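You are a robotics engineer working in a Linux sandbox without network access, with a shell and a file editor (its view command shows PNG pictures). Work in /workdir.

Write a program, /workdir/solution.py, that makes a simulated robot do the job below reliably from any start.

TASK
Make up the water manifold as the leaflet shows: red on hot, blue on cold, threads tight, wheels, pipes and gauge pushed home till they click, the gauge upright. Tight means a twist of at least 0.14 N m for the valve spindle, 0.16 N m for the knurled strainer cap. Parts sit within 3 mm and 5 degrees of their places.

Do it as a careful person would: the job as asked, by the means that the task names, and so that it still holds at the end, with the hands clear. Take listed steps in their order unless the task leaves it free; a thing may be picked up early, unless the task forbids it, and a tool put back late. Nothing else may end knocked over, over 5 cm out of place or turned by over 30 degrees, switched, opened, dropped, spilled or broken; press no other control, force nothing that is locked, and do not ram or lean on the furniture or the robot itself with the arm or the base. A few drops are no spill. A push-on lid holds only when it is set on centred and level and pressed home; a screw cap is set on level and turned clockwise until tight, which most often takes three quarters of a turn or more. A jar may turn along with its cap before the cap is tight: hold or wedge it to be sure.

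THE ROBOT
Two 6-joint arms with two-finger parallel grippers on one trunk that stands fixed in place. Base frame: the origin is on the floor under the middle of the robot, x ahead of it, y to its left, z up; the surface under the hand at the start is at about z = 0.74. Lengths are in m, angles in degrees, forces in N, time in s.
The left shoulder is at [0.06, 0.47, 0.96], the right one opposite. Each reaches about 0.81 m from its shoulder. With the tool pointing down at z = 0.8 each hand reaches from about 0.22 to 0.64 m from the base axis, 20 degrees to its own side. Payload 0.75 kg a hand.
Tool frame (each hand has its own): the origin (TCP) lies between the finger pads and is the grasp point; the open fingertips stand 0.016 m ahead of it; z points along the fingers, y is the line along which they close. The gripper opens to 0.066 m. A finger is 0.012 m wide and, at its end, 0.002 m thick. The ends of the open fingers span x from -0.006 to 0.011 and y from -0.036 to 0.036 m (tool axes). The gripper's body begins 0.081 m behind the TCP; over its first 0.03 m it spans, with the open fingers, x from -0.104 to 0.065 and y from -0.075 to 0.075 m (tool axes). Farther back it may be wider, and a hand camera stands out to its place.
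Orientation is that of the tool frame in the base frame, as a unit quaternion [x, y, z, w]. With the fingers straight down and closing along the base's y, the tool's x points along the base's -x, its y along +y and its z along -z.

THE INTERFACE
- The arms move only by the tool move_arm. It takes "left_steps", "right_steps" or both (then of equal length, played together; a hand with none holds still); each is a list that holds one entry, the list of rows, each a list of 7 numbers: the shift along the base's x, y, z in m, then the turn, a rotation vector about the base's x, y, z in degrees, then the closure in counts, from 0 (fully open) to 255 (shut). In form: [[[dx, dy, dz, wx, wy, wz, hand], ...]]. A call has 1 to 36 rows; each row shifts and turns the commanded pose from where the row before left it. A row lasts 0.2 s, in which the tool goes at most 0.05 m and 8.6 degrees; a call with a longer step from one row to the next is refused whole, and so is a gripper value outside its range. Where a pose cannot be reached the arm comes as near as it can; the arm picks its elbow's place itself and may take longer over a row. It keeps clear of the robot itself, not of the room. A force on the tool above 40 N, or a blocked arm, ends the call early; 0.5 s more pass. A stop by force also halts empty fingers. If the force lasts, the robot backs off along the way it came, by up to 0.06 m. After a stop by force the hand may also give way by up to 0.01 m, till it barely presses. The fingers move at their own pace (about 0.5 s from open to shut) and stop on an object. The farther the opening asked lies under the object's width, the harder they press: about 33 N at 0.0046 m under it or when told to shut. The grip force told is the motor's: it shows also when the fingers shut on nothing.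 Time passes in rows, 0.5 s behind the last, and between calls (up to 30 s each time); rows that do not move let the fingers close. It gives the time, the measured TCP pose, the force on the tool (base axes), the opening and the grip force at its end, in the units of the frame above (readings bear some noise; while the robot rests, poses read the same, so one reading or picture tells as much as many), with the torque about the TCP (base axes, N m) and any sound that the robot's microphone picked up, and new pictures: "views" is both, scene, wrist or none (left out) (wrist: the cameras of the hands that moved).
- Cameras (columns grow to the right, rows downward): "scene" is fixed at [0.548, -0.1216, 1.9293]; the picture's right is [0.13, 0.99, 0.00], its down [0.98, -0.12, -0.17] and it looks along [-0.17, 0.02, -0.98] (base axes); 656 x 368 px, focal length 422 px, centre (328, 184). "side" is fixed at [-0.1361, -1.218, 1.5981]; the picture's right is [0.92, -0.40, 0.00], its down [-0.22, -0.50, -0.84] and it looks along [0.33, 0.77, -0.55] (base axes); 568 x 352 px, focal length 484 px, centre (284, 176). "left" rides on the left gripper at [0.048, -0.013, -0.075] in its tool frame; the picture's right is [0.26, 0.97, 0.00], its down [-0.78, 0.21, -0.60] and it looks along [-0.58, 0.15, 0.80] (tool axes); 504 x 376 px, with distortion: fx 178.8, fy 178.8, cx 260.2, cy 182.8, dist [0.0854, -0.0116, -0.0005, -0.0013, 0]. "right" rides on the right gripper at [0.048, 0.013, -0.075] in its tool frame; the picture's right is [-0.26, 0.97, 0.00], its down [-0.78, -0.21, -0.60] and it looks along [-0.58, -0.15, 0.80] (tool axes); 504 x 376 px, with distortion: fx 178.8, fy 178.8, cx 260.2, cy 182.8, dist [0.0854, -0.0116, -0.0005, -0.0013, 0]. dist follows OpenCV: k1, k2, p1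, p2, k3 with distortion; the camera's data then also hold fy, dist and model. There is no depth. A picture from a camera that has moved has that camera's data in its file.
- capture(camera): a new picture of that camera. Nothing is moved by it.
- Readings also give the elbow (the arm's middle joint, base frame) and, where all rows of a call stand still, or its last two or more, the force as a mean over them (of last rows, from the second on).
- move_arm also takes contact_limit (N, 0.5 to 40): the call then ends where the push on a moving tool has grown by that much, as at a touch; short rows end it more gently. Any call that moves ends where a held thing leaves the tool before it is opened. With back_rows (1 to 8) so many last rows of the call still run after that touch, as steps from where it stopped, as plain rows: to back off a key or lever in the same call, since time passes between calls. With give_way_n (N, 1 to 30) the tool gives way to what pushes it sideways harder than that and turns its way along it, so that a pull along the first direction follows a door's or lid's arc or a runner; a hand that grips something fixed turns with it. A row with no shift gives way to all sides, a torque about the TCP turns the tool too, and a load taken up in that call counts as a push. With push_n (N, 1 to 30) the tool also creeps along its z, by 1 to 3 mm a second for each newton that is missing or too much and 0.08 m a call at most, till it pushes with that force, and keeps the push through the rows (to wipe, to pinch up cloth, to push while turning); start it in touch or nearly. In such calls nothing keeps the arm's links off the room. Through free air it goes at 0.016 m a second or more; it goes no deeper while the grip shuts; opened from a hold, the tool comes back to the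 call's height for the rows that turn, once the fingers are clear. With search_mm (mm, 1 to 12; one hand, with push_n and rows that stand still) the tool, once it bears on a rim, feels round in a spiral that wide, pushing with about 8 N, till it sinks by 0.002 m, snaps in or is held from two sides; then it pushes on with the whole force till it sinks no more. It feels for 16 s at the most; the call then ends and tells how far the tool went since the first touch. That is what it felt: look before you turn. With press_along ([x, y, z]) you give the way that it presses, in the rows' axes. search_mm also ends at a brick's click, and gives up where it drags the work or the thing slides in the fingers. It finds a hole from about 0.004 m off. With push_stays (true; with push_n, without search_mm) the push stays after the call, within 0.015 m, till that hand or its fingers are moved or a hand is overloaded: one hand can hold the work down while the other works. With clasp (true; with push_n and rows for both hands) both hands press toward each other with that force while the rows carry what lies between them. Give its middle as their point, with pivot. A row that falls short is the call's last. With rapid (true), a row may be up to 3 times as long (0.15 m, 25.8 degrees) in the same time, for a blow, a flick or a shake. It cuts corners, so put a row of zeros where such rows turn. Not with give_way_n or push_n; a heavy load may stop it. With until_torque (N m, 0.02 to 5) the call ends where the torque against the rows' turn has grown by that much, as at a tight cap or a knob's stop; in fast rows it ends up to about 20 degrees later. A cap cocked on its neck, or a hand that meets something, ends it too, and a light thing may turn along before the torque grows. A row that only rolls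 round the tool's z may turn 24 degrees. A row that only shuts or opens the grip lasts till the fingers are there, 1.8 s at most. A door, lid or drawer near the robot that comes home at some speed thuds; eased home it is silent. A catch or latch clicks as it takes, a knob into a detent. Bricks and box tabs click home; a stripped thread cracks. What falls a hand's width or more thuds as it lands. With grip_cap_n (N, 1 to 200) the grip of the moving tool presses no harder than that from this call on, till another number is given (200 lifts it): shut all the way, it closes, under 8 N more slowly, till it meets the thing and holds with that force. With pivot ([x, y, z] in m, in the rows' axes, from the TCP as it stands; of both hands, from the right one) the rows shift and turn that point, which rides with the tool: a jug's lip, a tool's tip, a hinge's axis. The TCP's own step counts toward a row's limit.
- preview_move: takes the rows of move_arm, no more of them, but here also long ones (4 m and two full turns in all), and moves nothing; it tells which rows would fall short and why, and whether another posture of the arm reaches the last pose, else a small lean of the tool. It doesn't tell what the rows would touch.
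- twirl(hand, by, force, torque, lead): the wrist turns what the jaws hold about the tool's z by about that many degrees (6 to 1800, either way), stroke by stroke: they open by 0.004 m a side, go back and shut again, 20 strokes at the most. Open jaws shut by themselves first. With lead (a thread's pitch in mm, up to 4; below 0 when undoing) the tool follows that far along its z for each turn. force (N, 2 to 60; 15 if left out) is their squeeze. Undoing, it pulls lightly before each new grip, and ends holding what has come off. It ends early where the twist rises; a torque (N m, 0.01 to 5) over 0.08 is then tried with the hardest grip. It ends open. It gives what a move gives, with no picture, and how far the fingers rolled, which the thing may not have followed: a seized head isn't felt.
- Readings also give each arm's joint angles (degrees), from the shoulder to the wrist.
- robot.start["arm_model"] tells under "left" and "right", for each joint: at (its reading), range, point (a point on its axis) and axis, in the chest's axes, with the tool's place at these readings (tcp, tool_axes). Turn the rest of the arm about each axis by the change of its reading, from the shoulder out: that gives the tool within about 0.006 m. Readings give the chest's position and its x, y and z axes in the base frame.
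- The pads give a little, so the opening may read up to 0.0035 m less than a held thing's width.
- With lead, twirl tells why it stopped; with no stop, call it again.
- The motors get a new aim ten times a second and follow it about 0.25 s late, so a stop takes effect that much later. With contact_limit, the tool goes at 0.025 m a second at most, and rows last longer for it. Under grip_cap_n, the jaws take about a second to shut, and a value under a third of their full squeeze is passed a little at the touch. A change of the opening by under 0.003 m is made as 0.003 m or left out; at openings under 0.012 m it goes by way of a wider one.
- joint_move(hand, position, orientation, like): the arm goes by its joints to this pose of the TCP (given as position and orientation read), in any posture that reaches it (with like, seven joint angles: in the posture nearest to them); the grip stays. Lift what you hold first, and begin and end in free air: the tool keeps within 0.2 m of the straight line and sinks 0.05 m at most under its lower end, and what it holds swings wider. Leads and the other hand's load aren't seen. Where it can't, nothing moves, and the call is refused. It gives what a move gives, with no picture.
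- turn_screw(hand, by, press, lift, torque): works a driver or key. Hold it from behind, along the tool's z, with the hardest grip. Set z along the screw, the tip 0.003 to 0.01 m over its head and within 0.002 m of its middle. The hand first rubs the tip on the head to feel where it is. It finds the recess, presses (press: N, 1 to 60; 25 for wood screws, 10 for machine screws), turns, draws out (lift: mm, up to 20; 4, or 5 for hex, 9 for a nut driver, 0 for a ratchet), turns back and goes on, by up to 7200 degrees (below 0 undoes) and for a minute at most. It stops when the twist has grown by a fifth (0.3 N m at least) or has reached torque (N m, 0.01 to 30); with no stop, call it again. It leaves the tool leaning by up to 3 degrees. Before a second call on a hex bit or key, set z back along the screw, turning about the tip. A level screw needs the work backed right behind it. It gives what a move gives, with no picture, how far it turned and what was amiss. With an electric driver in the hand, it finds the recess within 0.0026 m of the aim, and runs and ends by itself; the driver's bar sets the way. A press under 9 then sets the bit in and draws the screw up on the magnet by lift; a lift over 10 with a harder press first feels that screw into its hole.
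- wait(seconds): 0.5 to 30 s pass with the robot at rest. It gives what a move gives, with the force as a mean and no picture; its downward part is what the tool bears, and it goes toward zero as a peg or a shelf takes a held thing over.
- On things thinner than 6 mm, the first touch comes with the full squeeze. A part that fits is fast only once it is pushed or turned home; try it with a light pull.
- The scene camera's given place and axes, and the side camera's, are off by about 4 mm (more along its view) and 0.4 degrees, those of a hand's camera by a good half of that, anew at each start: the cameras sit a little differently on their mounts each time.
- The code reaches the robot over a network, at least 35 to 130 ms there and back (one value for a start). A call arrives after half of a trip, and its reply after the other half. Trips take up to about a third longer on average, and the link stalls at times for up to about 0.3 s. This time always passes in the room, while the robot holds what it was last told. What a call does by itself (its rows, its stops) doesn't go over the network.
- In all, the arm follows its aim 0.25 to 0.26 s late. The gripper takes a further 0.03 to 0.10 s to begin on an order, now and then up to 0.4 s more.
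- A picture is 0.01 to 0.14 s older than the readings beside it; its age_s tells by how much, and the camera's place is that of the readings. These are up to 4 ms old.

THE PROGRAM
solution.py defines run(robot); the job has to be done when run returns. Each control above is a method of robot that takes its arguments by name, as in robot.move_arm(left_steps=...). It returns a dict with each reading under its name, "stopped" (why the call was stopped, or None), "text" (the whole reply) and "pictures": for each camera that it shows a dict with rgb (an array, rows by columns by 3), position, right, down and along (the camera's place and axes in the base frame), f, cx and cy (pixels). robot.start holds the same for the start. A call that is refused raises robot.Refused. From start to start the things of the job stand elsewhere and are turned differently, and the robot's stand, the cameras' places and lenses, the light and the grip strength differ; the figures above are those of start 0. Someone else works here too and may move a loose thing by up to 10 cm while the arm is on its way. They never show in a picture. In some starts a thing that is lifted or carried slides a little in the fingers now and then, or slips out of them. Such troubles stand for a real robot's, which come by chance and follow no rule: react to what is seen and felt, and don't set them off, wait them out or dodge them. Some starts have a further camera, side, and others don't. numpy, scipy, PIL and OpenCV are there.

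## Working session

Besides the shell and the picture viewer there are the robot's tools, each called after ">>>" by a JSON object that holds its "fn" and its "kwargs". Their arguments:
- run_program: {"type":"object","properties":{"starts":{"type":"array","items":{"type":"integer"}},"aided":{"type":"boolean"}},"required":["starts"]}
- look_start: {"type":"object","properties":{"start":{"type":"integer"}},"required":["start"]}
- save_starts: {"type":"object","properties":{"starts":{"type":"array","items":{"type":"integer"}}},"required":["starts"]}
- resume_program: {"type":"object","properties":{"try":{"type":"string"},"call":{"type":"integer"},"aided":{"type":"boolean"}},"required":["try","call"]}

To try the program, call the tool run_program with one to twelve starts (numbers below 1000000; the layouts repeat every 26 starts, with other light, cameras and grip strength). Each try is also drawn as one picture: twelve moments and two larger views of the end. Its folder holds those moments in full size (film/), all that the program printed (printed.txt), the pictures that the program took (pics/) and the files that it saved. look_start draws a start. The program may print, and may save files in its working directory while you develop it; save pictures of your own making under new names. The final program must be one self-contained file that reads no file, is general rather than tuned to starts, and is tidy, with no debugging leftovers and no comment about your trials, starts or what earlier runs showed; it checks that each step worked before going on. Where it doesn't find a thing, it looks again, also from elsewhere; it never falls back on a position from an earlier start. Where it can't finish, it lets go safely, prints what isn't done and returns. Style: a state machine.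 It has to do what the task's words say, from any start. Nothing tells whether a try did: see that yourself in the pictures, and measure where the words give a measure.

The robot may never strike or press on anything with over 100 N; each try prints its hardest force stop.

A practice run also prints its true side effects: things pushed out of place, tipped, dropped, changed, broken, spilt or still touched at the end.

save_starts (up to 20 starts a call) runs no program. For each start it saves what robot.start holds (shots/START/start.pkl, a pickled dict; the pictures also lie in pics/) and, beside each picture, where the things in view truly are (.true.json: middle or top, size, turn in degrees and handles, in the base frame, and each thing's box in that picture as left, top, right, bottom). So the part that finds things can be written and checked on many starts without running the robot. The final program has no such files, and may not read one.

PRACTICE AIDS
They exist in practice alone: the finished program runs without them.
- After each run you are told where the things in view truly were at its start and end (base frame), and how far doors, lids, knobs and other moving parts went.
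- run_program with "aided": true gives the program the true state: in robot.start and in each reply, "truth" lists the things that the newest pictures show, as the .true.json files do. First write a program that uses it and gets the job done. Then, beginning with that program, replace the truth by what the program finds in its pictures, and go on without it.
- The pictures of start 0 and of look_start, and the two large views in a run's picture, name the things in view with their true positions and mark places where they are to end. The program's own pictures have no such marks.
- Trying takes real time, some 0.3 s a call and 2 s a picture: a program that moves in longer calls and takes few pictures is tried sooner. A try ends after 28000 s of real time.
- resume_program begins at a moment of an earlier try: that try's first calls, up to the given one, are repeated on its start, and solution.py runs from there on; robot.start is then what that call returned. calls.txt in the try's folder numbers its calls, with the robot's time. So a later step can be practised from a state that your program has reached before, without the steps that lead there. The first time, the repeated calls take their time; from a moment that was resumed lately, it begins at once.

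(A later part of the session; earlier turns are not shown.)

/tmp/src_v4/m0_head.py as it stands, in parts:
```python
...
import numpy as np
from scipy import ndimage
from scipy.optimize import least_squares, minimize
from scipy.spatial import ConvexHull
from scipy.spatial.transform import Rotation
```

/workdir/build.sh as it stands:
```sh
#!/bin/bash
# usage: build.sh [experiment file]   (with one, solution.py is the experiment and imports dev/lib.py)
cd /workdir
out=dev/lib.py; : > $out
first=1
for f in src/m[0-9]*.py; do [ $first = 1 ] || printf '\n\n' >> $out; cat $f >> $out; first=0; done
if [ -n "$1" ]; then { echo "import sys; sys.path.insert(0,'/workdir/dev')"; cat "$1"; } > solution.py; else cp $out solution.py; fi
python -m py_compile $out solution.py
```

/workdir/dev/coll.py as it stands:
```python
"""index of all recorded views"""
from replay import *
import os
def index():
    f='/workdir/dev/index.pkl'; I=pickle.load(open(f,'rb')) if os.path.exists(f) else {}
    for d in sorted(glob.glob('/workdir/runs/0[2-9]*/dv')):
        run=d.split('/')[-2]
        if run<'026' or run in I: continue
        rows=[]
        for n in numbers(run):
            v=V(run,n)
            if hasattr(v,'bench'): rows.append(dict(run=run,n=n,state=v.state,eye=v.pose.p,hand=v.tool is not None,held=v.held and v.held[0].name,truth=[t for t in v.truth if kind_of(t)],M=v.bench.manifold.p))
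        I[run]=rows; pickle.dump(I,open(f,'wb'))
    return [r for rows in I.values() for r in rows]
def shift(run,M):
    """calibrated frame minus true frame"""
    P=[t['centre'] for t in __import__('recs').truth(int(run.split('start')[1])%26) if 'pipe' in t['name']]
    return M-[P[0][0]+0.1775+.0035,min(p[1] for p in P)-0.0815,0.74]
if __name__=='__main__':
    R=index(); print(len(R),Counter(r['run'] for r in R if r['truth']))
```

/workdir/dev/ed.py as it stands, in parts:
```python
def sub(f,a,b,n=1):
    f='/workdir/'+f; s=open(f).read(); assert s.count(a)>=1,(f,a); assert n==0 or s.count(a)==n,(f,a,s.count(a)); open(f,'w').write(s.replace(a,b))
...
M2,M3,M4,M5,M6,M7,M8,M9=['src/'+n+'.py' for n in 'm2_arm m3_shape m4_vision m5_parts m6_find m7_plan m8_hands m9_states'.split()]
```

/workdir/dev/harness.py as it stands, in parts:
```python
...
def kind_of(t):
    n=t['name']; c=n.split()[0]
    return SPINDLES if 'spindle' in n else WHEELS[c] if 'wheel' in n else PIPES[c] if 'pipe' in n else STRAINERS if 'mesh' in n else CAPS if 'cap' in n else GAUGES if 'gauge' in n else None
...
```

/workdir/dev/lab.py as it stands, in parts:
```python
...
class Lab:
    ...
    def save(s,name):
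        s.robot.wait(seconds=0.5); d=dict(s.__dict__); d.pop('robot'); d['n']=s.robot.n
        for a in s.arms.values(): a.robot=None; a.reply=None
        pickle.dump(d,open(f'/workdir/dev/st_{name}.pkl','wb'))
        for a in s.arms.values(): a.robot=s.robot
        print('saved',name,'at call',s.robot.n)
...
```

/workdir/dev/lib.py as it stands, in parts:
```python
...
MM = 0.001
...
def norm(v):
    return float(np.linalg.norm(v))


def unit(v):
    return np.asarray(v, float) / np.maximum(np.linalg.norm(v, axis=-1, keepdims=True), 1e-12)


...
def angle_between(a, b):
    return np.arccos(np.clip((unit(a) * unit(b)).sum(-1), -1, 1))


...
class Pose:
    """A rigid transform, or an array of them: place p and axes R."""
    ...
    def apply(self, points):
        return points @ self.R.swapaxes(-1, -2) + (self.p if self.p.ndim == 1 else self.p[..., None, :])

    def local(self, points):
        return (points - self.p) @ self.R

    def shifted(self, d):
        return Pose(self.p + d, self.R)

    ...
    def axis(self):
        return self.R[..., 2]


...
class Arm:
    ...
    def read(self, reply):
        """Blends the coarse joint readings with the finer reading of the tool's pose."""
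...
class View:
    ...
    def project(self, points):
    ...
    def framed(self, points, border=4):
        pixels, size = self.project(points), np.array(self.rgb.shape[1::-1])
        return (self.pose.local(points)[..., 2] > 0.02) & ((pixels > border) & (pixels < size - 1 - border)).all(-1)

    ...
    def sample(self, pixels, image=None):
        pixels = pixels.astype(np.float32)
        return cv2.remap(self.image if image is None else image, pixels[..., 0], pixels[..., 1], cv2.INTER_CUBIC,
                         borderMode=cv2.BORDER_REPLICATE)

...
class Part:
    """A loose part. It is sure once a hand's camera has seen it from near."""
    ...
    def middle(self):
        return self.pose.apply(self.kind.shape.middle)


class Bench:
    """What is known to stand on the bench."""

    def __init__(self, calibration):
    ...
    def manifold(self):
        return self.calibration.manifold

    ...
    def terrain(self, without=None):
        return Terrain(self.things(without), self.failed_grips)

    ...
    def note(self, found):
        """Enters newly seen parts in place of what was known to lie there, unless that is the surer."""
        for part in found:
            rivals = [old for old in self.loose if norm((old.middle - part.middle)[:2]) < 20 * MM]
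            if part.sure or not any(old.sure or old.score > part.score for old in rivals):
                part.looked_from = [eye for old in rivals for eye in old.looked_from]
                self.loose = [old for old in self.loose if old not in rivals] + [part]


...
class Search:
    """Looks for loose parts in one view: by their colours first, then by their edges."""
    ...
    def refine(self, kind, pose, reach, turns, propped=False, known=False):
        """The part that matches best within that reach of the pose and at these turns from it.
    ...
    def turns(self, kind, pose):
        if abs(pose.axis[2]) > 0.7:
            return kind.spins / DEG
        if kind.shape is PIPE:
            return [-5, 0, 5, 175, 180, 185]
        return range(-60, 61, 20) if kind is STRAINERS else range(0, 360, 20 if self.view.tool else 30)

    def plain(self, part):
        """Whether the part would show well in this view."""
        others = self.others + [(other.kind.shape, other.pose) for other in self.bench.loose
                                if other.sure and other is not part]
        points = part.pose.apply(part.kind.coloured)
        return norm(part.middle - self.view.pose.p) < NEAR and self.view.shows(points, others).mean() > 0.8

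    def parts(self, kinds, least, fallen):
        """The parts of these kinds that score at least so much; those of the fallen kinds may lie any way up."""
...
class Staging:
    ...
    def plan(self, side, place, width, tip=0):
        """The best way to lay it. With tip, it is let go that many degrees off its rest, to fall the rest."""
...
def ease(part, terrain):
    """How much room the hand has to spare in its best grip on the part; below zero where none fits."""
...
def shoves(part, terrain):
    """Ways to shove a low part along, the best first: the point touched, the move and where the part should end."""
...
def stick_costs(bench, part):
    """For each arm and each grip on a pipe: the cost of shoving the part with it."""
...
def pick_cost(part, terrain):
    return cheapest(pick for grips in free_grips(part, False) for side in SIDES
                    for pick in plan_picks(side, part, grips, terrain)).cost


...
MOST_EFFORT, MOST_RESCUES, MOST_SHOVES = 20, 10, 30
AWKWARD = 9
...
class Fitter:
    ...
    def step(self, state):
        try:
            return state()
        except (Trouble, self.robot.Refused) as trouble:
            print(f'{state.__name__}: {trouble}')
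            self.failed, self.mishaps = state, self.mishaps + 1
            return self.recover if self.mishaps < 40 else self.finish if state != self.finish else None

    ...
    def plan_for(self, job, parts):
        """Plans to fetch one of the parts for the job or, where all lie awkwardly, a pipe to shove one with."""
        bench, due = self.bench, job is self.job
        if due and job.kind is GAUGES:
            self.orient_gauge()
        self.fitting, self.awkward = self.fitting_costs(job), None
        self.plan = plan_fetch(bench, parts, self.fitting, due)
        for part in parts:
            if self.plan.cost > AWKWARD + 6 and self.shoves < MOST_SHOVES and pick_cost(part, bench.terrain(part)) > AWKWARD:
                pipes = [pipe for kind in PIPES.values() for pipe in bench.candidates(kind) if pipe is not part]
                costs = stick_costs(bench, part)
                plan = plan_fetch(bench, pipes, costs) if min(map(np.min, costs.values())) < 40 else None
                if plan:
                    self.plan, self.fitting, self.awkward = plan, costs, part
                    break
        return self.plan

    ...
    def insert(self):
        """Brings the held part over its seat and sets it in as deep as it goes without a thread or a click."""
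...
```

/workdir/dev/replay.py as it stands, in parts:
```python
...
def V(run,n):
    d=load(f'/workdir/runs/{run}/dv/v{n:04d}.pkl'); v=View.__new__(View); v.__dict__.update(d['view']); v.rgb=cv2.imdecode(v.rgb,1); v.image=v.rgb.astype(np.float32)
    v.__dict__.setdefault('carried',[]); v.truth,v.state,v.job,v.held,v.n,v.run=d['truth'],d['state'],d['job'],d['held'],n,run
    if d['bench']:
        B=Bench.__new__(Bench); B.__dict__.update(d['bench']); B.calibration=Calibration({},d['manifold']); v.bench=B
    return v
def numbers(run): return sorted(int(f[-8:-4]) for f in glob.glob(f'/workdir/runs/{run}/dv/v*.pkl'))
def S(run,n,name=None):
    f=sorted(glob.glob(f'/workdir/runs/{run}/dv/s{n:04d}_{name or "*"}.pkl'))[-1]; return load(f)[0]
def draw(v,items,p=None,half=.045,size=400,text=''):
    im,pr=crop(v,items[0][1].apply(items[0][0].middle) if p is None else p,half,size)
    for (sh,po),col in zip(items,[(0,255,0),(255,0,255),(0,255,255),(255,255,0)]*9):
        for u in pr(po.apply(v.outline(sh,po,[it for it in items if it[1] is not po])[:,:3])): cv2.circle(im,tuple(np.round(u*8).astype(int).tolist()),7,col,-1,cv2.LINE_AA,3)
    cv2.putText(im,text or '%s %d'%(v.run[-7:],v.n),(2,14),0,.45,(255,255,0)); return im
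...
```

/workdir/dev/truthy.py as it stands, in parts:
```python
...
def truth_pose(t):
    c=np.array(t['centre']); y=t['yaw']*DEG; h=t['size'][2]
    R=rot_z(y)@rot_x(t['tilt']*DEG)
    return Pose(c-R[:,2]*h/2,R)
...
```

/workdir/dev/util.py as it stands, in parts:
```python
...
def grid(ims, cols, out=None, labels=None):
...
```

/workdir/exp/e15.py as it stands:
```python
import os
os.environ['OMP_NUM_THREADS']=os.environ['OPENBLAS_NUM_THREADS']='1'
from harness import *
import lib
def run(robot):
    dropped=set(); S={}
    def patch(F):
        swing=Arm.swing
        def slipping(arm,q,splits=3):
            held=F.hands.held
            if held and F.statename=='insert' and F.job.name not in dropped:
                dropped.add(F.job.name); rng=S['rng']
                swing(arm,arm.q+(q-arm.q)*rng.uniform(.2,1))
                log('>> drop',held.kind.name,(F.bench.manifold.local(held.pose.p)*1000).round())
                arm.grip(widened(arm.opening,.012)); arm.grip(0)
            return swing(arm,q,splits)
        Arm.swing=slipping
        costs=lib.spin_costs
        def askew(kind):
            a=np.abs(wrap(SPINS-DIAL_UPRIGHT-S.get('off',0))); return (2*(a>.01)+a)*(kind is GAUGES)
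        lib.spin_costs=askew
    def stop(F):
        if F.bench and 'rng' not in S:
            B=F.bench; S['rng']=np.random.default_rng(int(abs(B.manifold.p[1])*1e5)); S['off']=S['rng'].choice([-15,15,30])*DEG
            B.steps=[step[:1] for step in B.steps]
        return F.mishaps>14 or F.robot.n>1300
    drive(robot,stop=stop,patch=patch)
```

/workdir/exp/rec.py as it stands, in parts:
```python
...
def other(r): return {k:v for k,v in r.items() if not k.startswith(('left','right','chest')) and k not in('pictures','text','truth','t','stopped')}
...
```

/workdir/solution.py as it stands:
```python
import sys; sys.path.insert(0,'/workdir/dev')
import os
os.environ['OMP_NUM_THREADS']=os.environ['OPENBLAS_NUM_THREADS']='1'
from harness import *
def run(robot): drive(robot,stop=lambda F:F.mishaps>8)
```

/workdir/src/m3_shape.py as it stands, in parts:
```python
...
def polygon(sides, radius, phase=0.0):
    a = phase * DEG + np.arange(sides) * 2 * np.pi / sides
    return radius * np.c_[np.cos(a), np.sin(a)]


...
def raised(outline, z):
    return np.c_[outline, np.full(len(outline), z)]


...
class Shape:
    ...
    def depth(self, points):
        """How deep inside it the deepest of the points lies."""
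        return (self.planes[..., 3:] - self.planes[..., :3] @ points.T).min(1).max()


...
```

```bash
cd /workdir/dev && cat > t.py <<'E'
from coll import *
R=[r for r in index() if r['truth'] and not r['held'] and r['hand'] and r['state'] in('scout','close_in','data','shove') and r['run']>='029']
out={}
for r in R:
    d=shift(r['run'],r['M']); v=None
    for t in r['truth']:
        k=kind_of(t)
        if not k.socket or t['centre'][2]>.8 or norm(np.array(t['centre'])-r['eye'])>NEAR: continue
        if t['tilt']<10 and k is not CAPS and r['n']%4: continue
        v=v or V(r['run'],r['n']); v.bench.table=Pose(v.bench.manifold.p-[.305,.765,0]); s=Search(v,v.bench)
        tp=truth_pose(t).shifted(d)
        if not s.plain(Part(k,tp,1,True)): continue
        p=s.refine(k,tp,.008,s.turns(k,tp),t['tilt']>10)
        if p.score<.45: continue
        pose=p.pose; middle=k.shape.middle; facing = unit(pose.local(v.pose.p) - middle)[2]
        if abs(facing)<.25: continue
        face = middle * (1 + np.sign(facing))
        hole, rim = (pose.apply(face + raised(polygon(12, r_ * MM), 0)) for r_ in k.socket)
        hole, rim = (v.sample(v.project(points)[None])[0].sum(1) for points in (hole, rim))
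        out.setdefault((k.name.split()[-1],round(t['tilt']/45)*45),[]).append((hole.min()/np.median(rim),facing,r['run'],r['n']))
for k,x in sorted(out.items()):
    a=np.sort([y[0] for y in x]); print(k,len(x),np.round(a[:8],2).tolist(),'...',np.round(a[-3:],2).tolist())
    if k[1]: print('   ',[(round(float(y[0]),2),round(float(y[1]),1)) for y in sorted(x)])
    else: print('   ',sorted(x)[:2])
E
time OMP_NUM_THREADS=1 python t.py
```

```text
('cap', 0) 34 [0.7599999904632568, 0.7599999904632568, 0.7799999713897705, 0.800000011920929, 0.8100000023841858, 0.8500000238418579, 0.8600000143051147, 0.8600000143051147] ... [1.0, 1.0199999809265137, 1.0199999809265137]
    [(np.float32(0.76322484), np.float64(0.9298298802864879), '029_start15', 45), (np.float32(0.7643216), np.float64(0.924120675878183), '030_start10', 44)]
('wheel', 0) 39 [0.949999988079071, 0.949999988079071, 0.949999988079071, 0.9599999785423279, 0.9700000286102295, 0.9700000286102295, 0.9800000190734863, 0.9800000190734863] ... [1.0499999523162842, 1.0499999523162842, 1.0800000429153442]
    [(np.float32(0.9478353), np.float64(0.9384976825767923), '030_start18', 40), (np.float32(0.9528394), np.float64(0.942555892708768), '031_start41', 40)]
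('wheel', 45) 2 [0.9399999976158142, 0.9599999785423279] ... [0.9399999976158142, 0.9599999785423279]
    [(0.94, 0.3), (0.96, 1.0)]
('wheel', 90) 2 [0.41999998688697815, 0.4300000071525574] ... [0.41999998688697815, 0.4300000071525574]
    [(0.42, -0.3), (0.43, -0.5)]
('wheel', 180) 3 [0.10999999940395355, 0.12999999523162842, 0.15000000596046448] ... [0.10999999940395355, 0.12999999523162842, 0.15000000596046448]
    [(0.11, -0.9), (0.13, -0.8), (0.15, -0.9)]
real	0m50.098s
user	0m46.190s
sys	0m1.348s
```

```bash
cd /workdir/dev && cat > t.py <<'E'
from coll import *
def up(F):
    F.bench.failed_grips=[]; F.wary=True; return F.bench
for n in (398,405,407,430,434,438,441,443):
    v=V('032_start27',n); s=Search(v,v.bench); t=[t for t in v.truth if kind_of(t) is CAPS][0]
    p=s.parts([CAPS],.3,[CAPS])[0]; pose=p.pose; middle=CAP.middle; facing = unit(pose.local(v.pose.p) - middle)[2]; face = middle * (1 + np.sign(facing))
    hole, rim = (v.sample(v.project(pose.apply(face + raised(polygon(12, r_ * MM), 0)))[None])[0].sum(1) for r_ in CAPS.socket)
    print(n,'%.2f'%p.score,p.sure,'facing %.2f'%facing,'ratio %.2f'%(hole.min()/np.median(rim)),p.pose.axis.round(2).tolist())
v=V('032_start32',633); print([(p.kind.name,round(p.score,2),p.sure) for p in Search(v,v.bench).parts([GAUGES],.25,[])])
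for n in (583,601,626,648,690):
    F=S('032_start27',n,'choose'); B=up(F); lib.print=print
    g=[p for p in B.loose if p.kind is GAUGES]
    for part in g:
        print(n,B.manifold.local(part.middle)*1000,angle_between(part.pose.axis,Z)/DEG,part.score,MANIFOLD.depth(B.manifold.local(part.pose.apply(GAUGE.corners)))*1000)
        t0=time.time(); o=shoves(part,B.terrain(part)); c=stick_costs(B,part); print('  shoves',len(o),{k:x.min() for k,x in c.items()},time.time()-t0)
E
time OMP_NUM_THREADS=1 python t.py
```

```text
398 0.55 False facing -0.22 ratio 0.91 [-0.14, 0.99, -0.02]
405 0.66 False facing 0.13 ratio 0.52 [-0.16, 0.99, -0.03]
407 0.70 False facing 0.22 ratio 0.39 [-0.19, 0.98, -0.03]
430 0.89 False facing 0.04 ratio 0.80 [-0.5, 0.87, 0.0]
434 0.89 True facing 0.75 ratio 0.97 [-0.5, 0.87, 0.0]
438 0.72 True facing -0.29 ratio 0.21 [-0.47, 0.88, 0.0]
441 0.82 True facing 0.29 ratio 0.93 [-0.49, 0.87, 0.0]
443 0.77 False facing 0.21 ratio 0.85 [-0.49, 0.87, 0.0]
[('gauge', 0.57, False), ('gauge', 0.29, False)]
583 [  40.75 -331.7    26.02] 179.72073758831706 0.6091117858886719 -0.6072464652258783
  shoves 30 {'left': np.float64(inf), 'right': np.float64(3.911959290910158)} 5.500398635864258
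601 [ -20.59 -351.72   26.49] 78.89940751068393 0.5990787744522095 11.173459976373646
  shoves 199 {'left': np.float64(37.49025968598281), 'right': np.float64(32.93230460448716)} 51.22267150878906
626 [  41.5  -329.97   23.45] 179.8702515754566 0.5888355374336243 1.0200397100987115
  shoves 22 {'left': np.float64(inf), 'right': np.float64(5.6207320021069025)} 4.155709743499756
648 [  41.47 -331.3    25.44] 179.71787297443572 0.5862494111061096 -0.06966866954942995
  shoves 20 {'left': np.float64(inf), 'right': np.float64(27.904202644184494)} 4.949241638183594
690 [  41.72 -331.28   25.41] 179.72027746755376 0.5488187670707703 -0.03586084813565196
  shoves 22 {'left': np.float64(inf), 'right': np.float64(5.6207320021069025)} 4.038366317749023
real	1m19.880s
user	1m18.318s
sys	0m0.230s
```

```bash
cd /workdir && ./build.sh exp/e15.py
```

```text
(no output)
```

>>> {"fn": "run_program", "kwargs": {"starts": [33,34,35,37], "aided": true}}

```text
start 33: the program ran to its end; ended at 1146 s after 784 calls; force stops 1, the hardest at 40 N; side effects: none; picture: runs/033_start33/film.png
truly, at the start (base frame, m): mesh strainer middle [0.374, -0.401, 0.787], turned -79.0 degrees; valve spindle middle [0.311, -0.156, 0.752], turned -29.0 degrees; red handwheel middle [0.484, 0.02, 0.751], turned 176.0 degrees; red pipe tail middle [0.387, 0.287, 0.754], turned -90.0 degrees; valve spindle middle [0.443, -0.204, 0.752], turned -148.0 degrees; red handwheel middle [0.664, 0.242, 0.751], turned -93.0 degrees; red pipe tail middle [0.387, 0.381, 0.754], turned -90.0 degrees; valve spindle middle [0.48, -0.497, 0.752], turned 143.0 degrees; blue handwheel middle [0.333, 0.098, 0.751], turned 15.0 degrees; blue pipe tail middle [0.387, 0.237, 0.754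], turned -90.0 degrees; valve spindle middle [0.274, -0.291, 0.752], turned -96.0 degrees; blue handwheel middle [0.483, 0.452, 0.751], turned 72.0 degrees; blue pipe tail middle [0.387, 0.335, 0.754], turned -90.0 degrees; knurled strainer cap middle [0.427, -0.42, 0.773], turned -108.0 degrees; pressure gauge middle [0.409, -0.092, 0.763], turned -84.0 degrees
truly, at the end (base frame, m): mesh strainer middle [0.564, -0.19, 0.817], turned 60.0 degrees; valve spindle middle [0.311, -0.156, 0.752], turned -29.0 degrees; red handwheel middle [0.485, 0.02, 0.751], turned 176.0 degrees; red pipe tail middle [0.387, 0.287, 0.754], turned -90.0 degrees; valve spindle middle [0.565, 0.01, 0.828], turned 106.0 degrees; red handwheel middle [0.664, 0.242, 0.751], turned -93.0 degrees; red pipe tail middle [0.387, 0.381, 0.754], turned -90.0 degrees; valve spindle middle [0.48, -0.497, 0.752], turned 143.0 degrees; blue handwheel middle [0.565, 0.01, 0.849], turned 120.0 degrees; blue pipe tail middle [0.45, 0.181, 0.75], turned 77.0 degrees; valve spindle middle [0.274, -0.291, 0.752], turned -96.0 degrees; blue handwheel middle [0.555, 0.458, 0.751], turned -98.0 degrees; blue pipe tail middle [0.484, 0.01, 0.785], turned -90.0 degrees; knurled strainer cap middle [0.565, -0.19, 0.843], turned -109.0 degrees; pressure gauge middle [0.565, -0.122, 0.827], turned -90.0 degrees
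insert: the spindle has slipped out of the fingers
insert: the blue wheel has slipped out of the fingers
insert: the strainer has slipped out of the fingers
insert: the cap has slipped out of the fingers
insert: the gauge has slipped out of the fingers
insert: the blue pipe has slipped out of the fingers
push: the left arm stopped in row 2 (left hand): the force on the tool passed its limit at 40 N (the readings are from after the stop); the commanded pose is now the measured one

start 34: the program ran to its end; ended at 1269 s after 835 calls; force stops 0; side effects: none; picture: runs/033_start34/film.png
truly, at the start (base frame, m): mesh strainer middle [0.329, -0.311, 0.787], turned -124.0 degrees; valve spindle middle [0.331, -0.444, 0.752], turned 6.0 degrees; red handwheel middle [0.271, 0.212, 0.751], turned 128.0 degrees; red pipe tail middle [0.337, 0.387, 0.754], turned -90.0 degrees; valve spindle middle [0.307, -0.006, 0.752], turned -69.0 degrees; red handwheel middle [0.567, 0.4, 0.751], turned 13.0 degrees; red pipe tail middle [0.337, 0.481, 0.754], turned -90.0 degrees; valve spindle middle [0.296, -0.379, 0.752], turned 76.0 degrees; blue handwheel middle [0.486, 0.391, 0.751], turned 19.0 degrees; blue pipe tail middle [0.337, 0.337, 0.754], turned -90.0 degrees; valve spindle middle [0.421, -0.041, 0.752], turned -108.0 degrees; blue handwheel middle [0.614, 0.461, 0.751], turned -178.0 degrees; blue pipe tail middle [0.337, 0.435, 0.754], turned -90.0 degrees; knurled strainer cap middle [0.43, -0.291, 0.773], turned -118.0 degrees; pressure gauge middle [0.5, -0.15, 0.763], turned 23.0 degrees
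truly, at the end (base frame, m): valve spindle middle [0.515, 0.045, 0.828], turned 107.0 degrees; red handwheel middle [0.271, 0.212, 0.751], turned 128.0 degrees; red pipe tail middle [0.337, 0.387, 0.754], turned -90.0 degrees; valve spindle middle [0.307, -0.006, 0.752], turned -69.0 degrees; red handwheel middle [0.567, 0.4, 0.751], turned 13.0 degrees; red pipe tail middle [0.337, 0.481, 0.754], turned -90.0 degrees; valve spindle middle [0.296, -0.379, 0.752], turned 76.0 degrees; blue handwheel middle [0.515, 0.045, 0.849], turned 15.0 degrees; blue pipe tail middle [0.456, 0.037, 0.75], turned -17.0 degrees; valve spindle middle [0.415, -0.036, 0.752], turned -69.0 degrees; blue handwheel middle [0.565, 0.331, 0.751], turned -173.0 degrees; blue pipe tail middle [0.434, 0.045, 0.785], turned -90.0 degrees; knurled strainer cap middle [0.515, -0.09, 0.843], turned -129.0 degrees; pressure gauge middle [0.515, -0.022, 0.827], turned -92.0 degrees
insert: the spindle has slipped out of the fingers
insert: the blue wheel has slipped out of the fingers
insert: the strainer has slipped out of the fingers
choose: no strainer can be taken
insert: the cap has slipped out of the fingers
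insert: the gauge has slipped out of the fingers
insert: the blue pipe has slipped out of the fingers

start 35: the program ran to its end; ended at 1612 s after 850 calls; force stops 0; side effects: none; picture: runs/033_start35/film.png
truly, at the start (base frame, m): mesh strainer middle [0.363, -0.31, 0.787], turned -110.0 degrees; valve spindle middle [0.631, -0.143, 0.752], turned 109.0 degrees; red handwheel middle [0.601, 0.514, 0.751], turned 83.0 degrees; red pipe tail middle [0.337, 0.387, 0.754], turned -90.0 degrees; valve spindle middle [0.294, -0.069, 0.752], turned 109.0 degrees; red handwheel middle [0.446, 0.389, 0.751], turned -86.0 degrees; red pipe tail middle [0.337, 0.481, 0.754], turned -90.0 degrees; valve spindle middle [0.382, -0.099, 0.752], turned -163.0 degrees; blue handwheel middle [0.356, 0.133, 0.751], turned 11.0 degrees; blue pipe tail middle [0.337, 0.337, 0.754], turned -90.0 degrees; valve spindle middle [0.498, -0.415, 0.752], turned -17.0 degrees; blue handwheel middle [0.434, 0.247, 0.751], turned 110.0 degrees; blue pipe tail middle [0.337, 0.435, 0.754], turned -90.0 degrees; knurled strainer cap middle [0.438, -0.311, 0.773], turned -82.0 degrees; pressure gauge middle [0.38, -0.002, 0.763], turned 132.0 degrees
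truly, at the end (base frame, m): mesh strainer middle [0.515, -0.09, 0.817], turned 81.0 degrees; valve spindle middle [0.631, -0.143, 0.752], turned 109.0 degrees; red handwheel middle [0.601, 0.514, 0.751], turned 83.0 degrees; red pipe tail middle [0.337, 0.387, 0.754], turned -90.0 degrees; valve spindle middle [0.294, -0.069, 0.752], turned 109.0 degrees; red handwheel middle [0.446, 0.389, 0.751], turned -86.0 degrees; red pipe tail middle [0.337, 0.481, 0.754], turned -90.0 degrees; valve spindle middle [0.382, -0.099, 0.752], turned -163.0 degrees; blue handwheel middle [0.515, 0.045, 0.849], turned -150.0 degrees; blue pipe tail middle [0.331, 0.363, 0.761], turned -80.0 degrees; valve spindle middle [0.515, 0.045, 0.828], turned 107.0 degrees; blue handwheel middle [0.434, 0.247, 0.751], turned 110.0 degrees; blue pipe tail middle [0.434, 0.045, 0.785], turned -90.0 degrees; knurled strainer cap middle [0.515, -0.09, 0.843], turned -89.0 degrees; pressure gauge middle [0.485, 0.026, 0.766], turned 65.0 degrees
insert: the spindle has slipped out of the fingers
insert: the blue wheel has slipped out of the fingers
insert: the strainer has slipped out of the fingers
insert: the cap has slipped out of the fingers
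insert: the gauge has slipped out of the fingers
choose: no gauge can be taken
choose: no gauge can be taken
choose: no gauge can be taken
choose: no gauge can be taken
choose: no gauge can be taken
insert: the blue pipe has slipped out of the fingers

start 37: the program ran to its end; ended at 2510 s after 1301 calls; force stops 0; side effects: none; picture: runs/033_start37/film.png
truly, at the start (base frame, m): mesh strainer middle [0.421, -0.354, 0.787], turned -79.0 degrees; valve spindle middle [0.3, -0.213, 0.752], turned -51.0 degrees; red handwheel middle [0.333, 0.219, 0.751], turned -28.0 degrees; red pipe tail middle [0.387, 0.337, 0.754], turned -90.0 degrees; valve spindle middle [0.436, -0.085, 0.752], turned -97.0 degrees; red handwheel middle [0.538, 0.416, 0.751], turned 7.0 degrees; red pipe tail middle [0.387, 0.431, 0.754], turned -90.0 degrees; valve spindle middle [0.396, -0.023, 0.752], turned -73.0 degrees; blue handwheel middle [0.42, 0.075, 0.751], turned 144.0 degrees; blue pipe tail middle [0.387, 0.287, 0.754], turned -90.0 degrees; valve spindle middle [0.52, -0.466, 0.752], turned 104.0 degrees; blue handwheel middle [0.638, 0.497, 0.751], turned 85.0 degrees; blue pipe tail middle [0.387, 0.385, 0.754], turned -90.0 degrees; knurled strainer cap middle [0.489, -0.356, 0.773], turned -93.0 degrees; pressure gauge middle [0.559, -0.227, 0.763], turned -108.0 degrees
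truly, at the end (base frame, m): mesh strainer middle [0.888, -0.358, 0.752], turned 173.0 degrees; valve spindle middle [0.3, -0.213, 0.752], turned -51.0 degrees; red handwheel middle [0.333, 0.219, 0.751], turned -28.0 degrees; red pipe tail middle [0.387, 0.337, 0.754], turned -90.0 degrees; valve spindle middle [0.486, 0.026, 0.752], turned -29.0 degrees; red handwheel middle [0.538, 0.416, 0.751], turned 7.0 degrees; red pipe tail middle [0.387, 0.431, 0.754], turned -90.0 degrees; valve spindle middle [0.396, -0.023, 0.752], turned -73.0 degrees; blue handwheel middle [0.402, 0.161, 0.751], turned -54.0 degrees; blue pipe tail middle [0.349, -0.07, 0.749], turned 131.0 degrees; valve spindle middle [0.565, -0.005, 0.828], turned 82.0 degrees; blue handwheel middle [0.565, -0.005, 0.849], turned 66.0 degrees; blue pipe tail middle [0.387, 0.385, 0.754], turned -90.0 degrees; knurled strainer cap middle [0.489, -0.356, 0.773], turned -93.0 degrees; pressure gauge middle [0.559, -0.227, 0.763], turned -108.0 degrees; folded orange t-shirt middle [0.491, 0.828, 0.749], turned -91.0 degrees
insert: the spindle has slipped out of the fingers
insert: the blue wheel has slipped out of the fingers
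insert: the strainer has slipped out of the fingers
choose: no strainer can be taken
choose: no strainer can be taken
choose: no strainer can be taken
choose: no strainer can be taken
```

```bash
cd /workdir && for s in 33 34 35 37; do echo "== $s"; python dev/lg.py 033_start$s | sed -E 's/ h\.[0-9]+//g; s/ refused//g' | grep -A4 -E ">>drop (gauge|strainer|cap)|can be taken" | cut -c1-330 | grep -v "^--" | awk '!/recover\]$/' | head -24; done
```

```text
== 33
 [292 choose] strainer right 0.4 direct [-190. -557. 48.] tilt0 w22 skew0 lean15 [292 close_in] [297 pick] [303 insert] >>drop strainer [-199. -558.   72.] >>insert: the strainer has slipped out of the fingers
 [312 survey]..
 [317 choose] strainer right 12.9 lay [-261. -419. 11.] tilt93 w22 skew0 lean0 [317 close_in] [321 pick] [327 lay] laying right 7.5 tip (0,) tilt90...
 [342 choose] strainer right 12.3 lay [-237. -163. 10.] tilt92 w22 skew-0 lean0 [342 close_in] [346 pick] [352 lay] laying right 7.9 tip (0,) tilt90..
 [397 choose] cap right 0.5 direct [-137. -575. 34.] tilt0 w38 skew0 lean15 [397 close_in] [401 pick] [407 insert] >>drop cap [ -29. -440.  129.] !409 move_arm  heard: thud >>insert: the cap has slipped out of the fingers
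 [416 survey]..
 [421 choose] cap right 28.6 lay [ 22. -529. 21.] tilt174 w38 skew7 lean42 [421 close_in] [426 pick] [432 lay] laying right 19.6 tip (0,) tilt90....
 [452 choose] cap right 7.1 lay [-239. -214. 20.] tilt90 w38 skew0 lean0 [452 close_in] [456 pick] [462 lay] laying right 4.0 tip (0,) tilt90....
 [590 choose] dial -84.9/-85 gauge right 1.3 direct [-155. -249. 23.] tilt0 w49 skew0 lean25 [594 close_in] [597 pick] [605 insert] >>drop gauge [ -44. -263.  119.] !607 move_arm  heard: thud >>insert: the gauge has slipped out of the fingers
 [614 survey]..
 [619 choose] dial -78.0/-78 gauge right 8.8 direct [ -44. -262. 23.] tilt0 w49 skew-0 lean30 [621 close_in] [624 pick] [630 insert][0. -1.4 2.2] sink11.0(F2/3)[0.5 -0.1 -10.9] [644 push] snap sink13.5(F14/21) [648 let_go] [651 inspect] seated 0.78 [ -0. 0. -13.9] dial -30.1/-30 [654 twist] right 7.1 (15, 90) [669 inspect] seate
 [696 choose] blue pipe left 1.6 direct [-178. 83. 14.] tilt90 w20 skew0 lean0 [696 close_in] [701 pick] [711 insert] >>drop blue pipe [ -75. -123.   44.] >>insert: the blue pipe has slipped out of the fingers
== 34
 [295 choose] strainer right 0.4 direct [-186. -565. 48.] tilt0 w22 skew0 lean15 [295 close_in] [300 pick] [306 insert] >>drop strainer [ -33. -375.  145.] !308 move_arm  heard: thud, thud >>insert: the strainer has slipped out of the fingers
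 [315 survey].............................................
 [447 choose] nothing none >>choose: no strainer can be taken
 [447 survey]......
 [464 choose] strainer right 16.3 lay [ -54. -314. 10.] tilt87 w22 skew-0 lean30 [464 close_in] [468 pick] [474 lay] laying right 5.0 tip (0,) tilt90..
 [488 choose] strainer right 4.6 direct [-167. -351. 12.] tilt90 w22 skew0 lean40 [488 close_in] [492 pick] [498 insert][-0.8 -0.3 2.3] sink31.9(F2/3)[-0. -1.2 -32. ] [514 let_go] [517 inspect] seated 0.72 [ 0. 0. -38.8] OK
 [522 choose] cap right 0.5 direct [ -86. -546. 33.] tilt0 w38 skew0 lean15 [522 close_in] [526 pick] [532 insert] >>drop cap [ -42. -446.  105.] >>insert: the cap has slipped out of the fingers
 [541 survey]..
 [546 choose] cap right 7.8 lay [-162. -403. 20.] tilt89 w38 skew-0 lean20 [546 close_in] [550 pick] [556 lay] laying right 3.2 tip (0,) tilt90....
 [572 choose] cap right 3.0 direct [-174. -350. 20.] tilt90 w38 skew0 lean40 [572 close_in] [576 pick] [582 insert][-1. -1.4 1.4] sink10.5(F5/13)[0.4 0. -9.5] [596 let_go] [599 screw] right 1.6 (20, 120)--------- T(38.3/0.24/2.9) T(39.0/0.28/2.7) [679 inspect] seated 0.68 [ 0.3 0.1 -14.2] OK
 [684 choose] dial 20.4/21 gauge right 4.0 direct [ -14. -406. 23.] tilt1 w49 skew0 lean39 [688 close_in] [693 pick] [699 insert] >>drop gauge [ -14. -405.   79.] >>insert: the gauge has slipped out of the fingers
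 [709 survey]...
 [717 choose] dial 21.1/21 gauge right 4.1 direct [ -16. -407. 23.] tilt1 w49 skew0 lean40 [720 close_in] [725 pick] [731 insert][-1.6 -1.1 0.3] sink12.3(F5/6)[0.9 -0.6 -12.3] [745 push] snap sink13.9(F11/18) [748 let_go] [751 inspect] seated 0.84 [ 0.2 0.8 -13.5] dial -105.4/-105 [755 twist] right 3.1 (25, -25) [764 inspect] se
 [767 choose] blue pipe left 2.1 direct [-178. 83. 14.] tilt90 w20 skew0 lean0 [767 close_in] [772 pick] [780 insert] >>drop blue pipe [-125.   84.   60.] >>insert: the blue pipe has slipped out of the fingers
== 35
 [298 choose] strainer right 0.4 direct [-152. -563. 47.] tilt0 w22 skew0 lean20 [298 close_in] [303 pick] [313 insert] >>drop strainer [ -93. -514.   83.] >>insert: the strainer has slipped out of the fingers
 [322 survey].....
 [334 choose] strainer right 1.6 direct [-121. -567. 32.] tilt90 w22 skew-0 lean45 [334 close_in] [338 pick] [344 insert][-0.8 -0.2 2.1] sink32.8(F2/2)[-0.6 -2.2 -32.8] [363 let_go] [366 inspect] seated 0.74 [ -0. -0.1 -39.2] OK
 [371 choose] cap right 0.4 direct [ -76. -565. 33.] tilt0 w38 skew0 lean20 [371 close_in] [376 pick] [382 insert] >>drop cap [ -37. -485.   93.] >>insert: the cap has slipped out of the fingers
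 [391 survey]..
 [396 choose] cap right 0.4 direct [ -40. -467. 33.] tilt0 w38 skew0 lean20 [396 close_in] [400 pick] [408 insert][-1.6 -0.5 2.5] sink8.8(F11/22)[-1.5 0.3 -8.6] [425 let_go] [428 screw] right 1.7 (20, 120)-------- T(39.2/0.31/1.1) T(39.2/0.29/2.4) [505 inspect] seated 0.76 [ -0.1 0. -13.9] OK
 [510 choose] dial 131.1/132 gauge right 6.7 direct [-135. -258. 22.] tilt0 w49 skew0 lean35 [513 close_in] [516 pick] [524 insert] >>drop gauge [-101. -276.   89.] >>insert: the gauge has slipped out of the fingers
 [533 survey]...............
 [576 choose] gauge none gauge none >>choose: no gauge can be taken
 [576 survey].........
 [606 choose] gauge none gauge none >>choose: no gauge can be taken
 [606 survey].............
 [645 choose] gauge none gauge none >>choose: no gauge can be taken
 [645 survey]......................
 [715 choose] gauge none gauge none >>choose: no gauge can be taken
 [715 survey]..........
 [746 choose] gauge none gauge none >>choose: no gauge can be taken
 [746 survey]...........
 [780 choose] blue pipe left 1.1 direct [-178. 83. 13.] tilt90 w20 skew0 lean0 [780 close_in] [784 pick] [790 insert] >>drop blue pipe [-133.   85.   67.] >>insert: the blue pipe has slipped out of the fingers
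 [800 survey]..
== 37
 [293 choose] strainer right 0.4 direct [-142. -558. 48.] tilt0 w22 skew0 lean20 [293 close_in] [298 pick] [310 insert] >>drop strainer [ -75. -506.   89.] >>insert: the strainer has slipped out of the fingers
 [319 survey]...............
 [362 choose] strainer none strainer none >>choose: no strainer can be taken
 [362 survey]......
 [376 choose] blue pipe none shove left 67.7 [29. -8.] to [-158. 79. 12.] shove right 100.4 [29. 8.] to [-158. 85. 12.] strainer none shove left 59.9 [ 26. -15.] to [-205. 114. 12.] >>choose: no strainer can be taken
 [376 survey].................................................................
 [562 choose] strainer left 7.7 lay [-205. 80. 12.] tilt90 w22 skew0 lean10 [562 close_in] [566 pick] [572 lay] laying left 2.7 tip (0,) tilt90.....................................................
 [719 choose] nothing none >>choose: no strainer can be taken
 [719 survey]..............................
 [794 choose] strainer left 8.2 lay [-204. -146. 12.] tilt90 w22 skew9 lean6 [794 close_in] [798 pick] [804 lay] laying left 3.1 tip (0,) tilt90......................................................................
 [1021 choose] nothing none >>choose: no strainer can be taken
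 [1021 survey].........................
 [1075 choose] strainer right 11.0 lay [-145. -133. 12.] tilt90 w22 skew21 lean39 [1075 close_in] [1080 pick] [1088 lay] laying right 1.0 tip (0,) tilt0..................................................................... >>undone ['spindle 3', 'spindle 2', 'spindle 1', 'blue wheel 3', 'red wheel 2', 'red wheel 1', 'strainer', '
```

```bash
cd /workdir/dev && cat > t.py <<'E'
from coll import *
run='033_start35'; ims=[]
for n in (576,606,645):
    F=S(run,n,'choose'); B=F.bench
    for part in [p for p in B.loose if p.kind is GAUGES]:
        print(n,B.manifold.local(part.middle)*1000,angle_between(part.pose.axis,Z)/DEG,part.pose.axis.round(2).tolist(),part.score)
        t0=time.time(); o=shoves(part,B.terrain(part)); c=stick_costs(B,part); print('  shoves',len(o),{k:x.min() for k,x in c.items()},time.time()-t0, 'ease',ease(part,B.terrain(part))*1000)
for n in numbers(run):
    if not 533<n<606: continue
    v=V(run,n); ts=[t for t in v.truth if kind_of(t) is GAUGES]
    if ts and v.tool and v.framed(np.array(ts[0]['centre'])) and norm(v.pose.p-ts[0]['centre'])<.24:
        ims.append(draw(v,[],p=np.array(ts[0]['centre']),half=.08,size=320,text='%d %s %d'%(n,v.state,ts[0]['tilt'])))
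grid(ims[:8],4).save('/workdir/v/a.png')
E
time OMP_NUM_THREADS=1 python t.py; cd ..; python dev/lg.py 033_start33 740 790 | cut -c1-700; grep -A3 "^\[7[5-7][0-9] .*push" runs/033_start33/log.txt | cut -c1-250
```

```text
576 [ -29.16 -228.77   24.43] 179.86753499995794 [0.0, -0.0, -1.0] 0.6613190770149231
  shoves 32 {'left': np.float64(inf), 'right': np.float64(inf)} 6.734117746353149 ease -40.0
606 [ -29.19 -229.08   24.86] 179.64578145804566 [0.01, -0.0, -1.0] 0.6642481088638306
  shoves 32 {'left': np.float64(inf), 'right': np.float64(inf)} 6.519323825836182 ease -40.0
645 [ -29.08 -228.68   24.52] 179.81778112759625 [0.0, 0.0, -1.0] 0.6489184498786926
  shoves 31 {'left': np.float64(inf), 'right': np.float64(inf)} 6.896215200424194 ease -40.0
 [751 push] !756 move_arm stopped in row 2 (left hand): the force on the tool passed its limit at 40 N (the readings are from after the stop); the commanded po >>push: the left arm stopped in row 2 (left hand): the force on the tool passed its limit at 40 N (the readings are from after th
 [756 recover] [759 inspect] seated 0.69 [ 0.3 -0.1 -11.6] [762 regrip] [772 push] snap sink14.0(F11/22) [775 let_go] [778 inspect] seated 0.73 [ 0.2 -0.1 -17.4] OK
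 [782 choose] [782 finish] >>undone ['spindle 4', 'spindle 2', 'spindle 1', 'blue wheel 4', 'red wheel 2', 'red wheel 1', 'blue pipe 4', 'red pipe 2', 'red 
[751 t1108 real1113 cpu139] push blue pipe 3
  ! 756 move_arm stopped in row 2 (left hand): the force on the tool passed its limit at 40 N (the readings are from after the stop); the commanded pose is now the measured one stopped in row 2 (left hand): the force on the tool passed its limit at 4
>> push: the left arm stopped in row 2 (left hand): the force on the tool passed its limit at 40 N (the readings are from after the stop); the commanded pose is now the measured one
[756 t1114 real1119 cpu139] recover blue pipe 3
--
[772 t1132 real1135 cpu140] push blue pipe 3
  ! 775 move_arm  heard: snap
  sink 775 14.0 F5:39.3/14 F8:39.4/20 F11:39.4/18 F14:39.4/29 F5:32.5/9 F8:33.0/13 F11:33.6/22
[775 t1135 real1139 cpu140] let_go blue pipe 3
real	0m21.376s
user	0m20.322s
sys	0m0.815s
```

View /workdir/v/a.png

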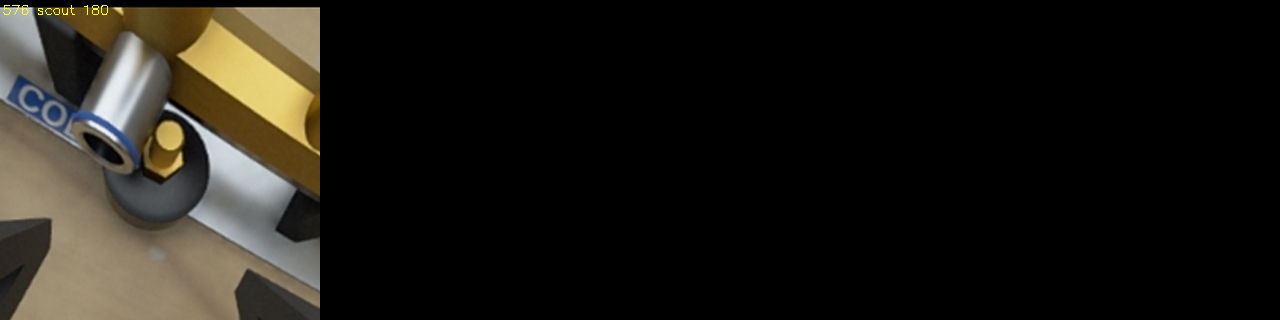

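```bash
cd /workdir && ./build.sh && awk 'length>120{print FILENAME":"FNR": "length}' src/*.py && python - <<'E'
import ast,re,collections
s=open('/workdir/solution.py').read(); t=ast.parse(s)
words=collections.Counter(re.findall(r'[A-Za-z_]\w*',s))
for n in ast.walk(t):
    if isinstance(n,(ast.FunctionDef,ast.ClassDef)) and words[n.name]<2 and not n.name.startswith('__'): print('def',n.name)
    if isinstance(n,ast.Name) and isinstance(n.ctx,ast.Store) and words[n.id]<2: print('name',n.id,n.lineno)
    if isinstance(n,ast.Attribute) and isinstance(n.ctx,ast.Store) and not any(isinstance(m,ast.Attribute) and m.attr==n.attr and isinstance(m.ctx,ast.Load) for m in ast.walk(t)): print('attr',n.attr,n.lineno)
    if isinstance(n,(ast.Import,ast.ImportFrom)):
        for a in n.names:
            if words[a.asname or a.name]<2: print('import',a.name)
for f in ast.walk(t):
    if isinstance(f,ast.FunctionDef):
        loads={n.id for n in ast.walk(f) if isinstance(n,ast.Name) and isinstance(n.ctx,ast.Load)}
        for n in ast.walk(f):
            if isinstance(n,ast.Name) and isinstance(n.ctx,ast.Store) and n.id not in loads and n.id!='_': print('local',f.name,n.id)
        for a in f.args.args:
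            if a.arg not in loads and a.arg!='self': print('arg',f.name,a.arg)
E
wc -l solution.py
```

```text
src/m9_states.py:152: 125
import ndimage
import least_squares
import minimize
2438 solution.py
```

```bash
cd /workdir && cat > /tmp/p.py <<'E'
import sys; sys.path.insert(0,'/workdir/dev')
from ed import *
sub('src/m0_head.py','''from scipy import ndimage
from scipy.optimize import least_squares, minimize
''','')
sub(M9,'''        for part in parts:
            if self.plan.cost > AWKWARD + 6 and self.shoves < MOST_SHOVES and pick_cost(part, bench.terrain(part)) > AWKWARD:
''','''        if self.plan.cost <= AWKWARD + 6 or self.shoves >= MOST_SHOVES:
            return self.plan
        for part in parts:
            if pick_cost(part, bench.terrain(part)) > AWKWARD:
''')
sub(M9,"except (Trouble, self.robot.Refused) as trouble:","except (Trouble, self.robot.Refused, ValueError) as trouble:")
sub(M5,'''        return self.pose.apply(self.kind.shape.middle)

''','''        return self.pose.apply(self.kind.shape.middle)

    def overlaps(self, other):
        return self.kind.shape.depth(self.pose.local(other.pose.apply(other.kind.coloured))) > 2 * MM

''')
sub(M5,'''            if part.sure or not any(old.sure or old.score > part.score for old in rivals):
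''','''            if any(old.sure and old.kind is not part.kind and old.overlaps(part) for old in self.loose):
                continue
            if part.sure or not any(old.sure or old.score > part.score for old in rivals):
''')
E
python /tmp/p.py && ./build.sh && cp -r src /tmp/src_v5 && cp solution.py /tmp/solution_v5.py && head -20 solution.py && grep -n "ndimage\|least_squares\|minimize" dev/harness.py dev/replay.py dev/recs.py dev/truthy.py
```

```text
"""Makes up the water manifold: spindles, wheels, strainer, cap, gauge and pipes, in the leaflet's order."""

from collections import Counter

import cv2
import numpy as np
from scipy.spatial import ConvexHull
from scipy.spatial.transform import Rotation


# ---------------------------------------------------------------- geometry and kinematics

MM = 0.001
DEG = np.pi / 180
X, Y, Z = np.eye(3)
SIDES = ('left', 'right')
READING_SIGN = {'left': np.array([-1., 1, 1, -1, 1, -1]), 'right': np.ones(6)}
SHOULDER = {'left': np.array([0.06, 0.47, 0.96]), 'right': np.array([0.06, -0.47, 0.96])}
JOINT_MIN = np.radians([-175, -104, 2, -175, -105, -175])
JOINT_MAX = np.radians([175, 70, 178, 175, 126, 175])
```

>>> {"fn": "run_program", "kwargs": {"starts": [116,117]}}

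```text
start 116: the program ran to its end; ended at 1826 s after 1323 calls; force stops 0; side effects: none; picture: runs/034_start116/film.png
truly, at the start (base frame, m): mesh strainer middle [0.396, -0.489, 0.787], turned -59.0 degrees; valve spindle middle [0.461, -0.144, 0.752], turned -139.0 degrees; red handwheel middle [0.605, 0.224, 0.751], turned -124.0 degrees; red pipe tail middle [0.387, 0.187, 0.754], turned -90.0 degrees; valve spindle middle [0.388, -0.25, 0.752], turned -21.0 degrees; red handwheel middle [0.557, 0.146, 0.751], turned -67.0 degrees; red pipe tail middle [0.387, 0.281, 0.754], turned -90.0 degrees; valve spindle middle [0.389, -0.625, 0.752], turned -172.0 degrees; blue handwheel middle [0.444, -0.059, 0.751], turned 25.0 degrees; blue pipe tail middle [0.387, 0.137, 0.754], turned -90.0 degrees; valve spindle middle [0.355, -0.314, 0.752], turned -89.0 degrees; blue handwheel middle [0.703, 0.214, 0.751], turned -177.0 degrees; blue pipe tail middle [0.387, 0.235, 0.754], turned -90.0 degrees; knurled strainer cap middle [0.473, -0.499, 0.773], turned -71.0 degrees; pressure gauge middle [0.629, -0.401, 0.763], turned -15.0 degrees
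truly, at the end (base frame, m): mesh strainer middle [0.565, -0.29, 0.817], turned 17.0 degrees; valve spindle middle [0.565, -0.01, 0.828], turned 106.0 degrees; red handwheel middle [0.565, -0.01, 0.849], turned -113.0 degrees; red pipe tail middle [0.484, 0.055, 0.785], turned -90.0 degrees; valve spindle middle [0.565, 0.055, 0.828], turned 105.0 degrees; red handwheel middle [0.565, 0.055, 0.849], turned -30.0 degrees; red pipe tail middle [0.484, -0.01, 0.785], turned -90.0 degrees; valve spindle middle [0.565, -0.09, 0.828], turned 84.0 degrees; blue handwheel middle [0.565, -0.09, 0.849], turned 89.0 degrees; blue pipe tail middle [0.484, -0.09, 0.785], turned -90.0 degrees; valve spindle middle [0.565, -0.155, 0.828], turned 150.0 degrees; blue handwheel middle [0.565, -0.155, 0.849], turned -89.0 degrees; blue pipe tail middle [0.484, -0.155, 0.785], turned -90.0 degrees; knurled strainer cap middle [0.565, -0.29, 0.843], turned 108.0 degrees; pressure gauge middle [0.565, -0.222, 0.827], turned -89.0 degrees; folded orange t-shirt middle [0.495, 0.688, 0.769], turned -89.0 degrees
spindle 2: done
spindle 1: done
spindle 3: done
spindle 4: done
red wheel 2: done
red wheel 1: done
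blue wheel 3: done
blue wheel 4: done
strainer: done
strainer cap: done
gauge: done
red pipe 2: done
red pipe 1: done
blue pipe 3: done
blue pipe 4: done
The manifold is made up.

start 117: the program ran to its end; ended at 1733 s after 1234 calls; force stops 0; side effects: none; picture: runs/034_start117/film.png
truly, at the start (base frame, m): mesh strainer middle [0.398, -0.413, 0.787], turned -75.0 degrees; valve spindle middle [0.482, 0.017, 0.752], turned 125.0 degrees; red handwheel middle [0.305, 0.084, 0.751], turned 84.0 degrees; red pipe tail middle [0.387, 0.287, 0.754], turned -90.0 degrees; valve spindle middle [0.415, -0.008, 0.752], turned 158.0 degrees; red handwheel middle [0.483, 0.179, 0.751], turned -68.0 degrees; red pipe tail middle [0.387, 0.381, 0.754], turned -90.0 degrees; valve spindle middle [0.288, -0.358, 0.752], turned -14.0 degrees; blue handwheel middle [0.509, 0.273, 0.751], turned 105.0 degrees; blue pipe tail middle [0.387, 0.237, 0.754], turned -90.0 degrees; valve spindle middle [0.473, -0.121, 0.752], turned 25.0 degrees; blue handwheel middle [0.433, 0.101, 0.751], turned 172.0 degrees; blue pipe tail middle [0.387, 0.335, 0.754], turned -90.0 degrees; knurled strainer cap middle [0.467, -0.419, 0.773], turned -73.0 degrees; pressure gauge middle [0.382, -0.108, 0.763], turned -134.0 degrees
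truly, at the end (base frame, m): mesh strainer middle [0.564, -0.19, 0.817], turned 23.0 degrees; valve spindle middle [0.565, 0.155, 0.828], turned 89.0 degrees; red handwheel middle [0.565, 0.09, 0.849], turned 166.0 degrees; red pipe tail middle [0.484, 0.09, 0.785], turned -90.0 degrees; valve spindle middle [0.565, 0.01, 0.828], turned 78.0 degrees; red handwheel middle [0.565, 0.155, 0.849], turned -103.0 degrees; red pipe tail middle [0.484, 0.155, 0.785], turned -90.0 degrees; valve spindle middle [0.565, 0.09, 0.828], turned 99.0 degrees; blue handwheel middle [0.565, -0.055, 0.849], turned 119.0 degrees; blue pipe tail middle [0.484, -0.055, 0.785], turned -90.0 degrees; valve spindle middle [0.565, -0.055, 0.828], turned 96.0 degrees; blue handwheel middle [0.565, 0.01, 0.849], turned 89.0 degrees; blue pipe tail middle [0.484, 0.01, 0.785], turned -90.0 degrees; knurled strainer cap middle [0.565, -0.19, 0.843], turned -105.0 degrees; pressure gauge middle [0.565, -0.122, 0.827], turned -90.0 degrees
spindle 3: done
spindle 4: done
spindle 2: done
pick: the right hand does not get to its goal
spindle 1: done
blue wheel 3: done
blue wheel 4: done
red wheel 2: done
red wheel 1: done
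strainer: done
strainer cap: done
gauge: done
blue pipe 3: done
blue pipe 4: done
red pipe 2: done
red pipe 1: done
The manifold is made up.
```

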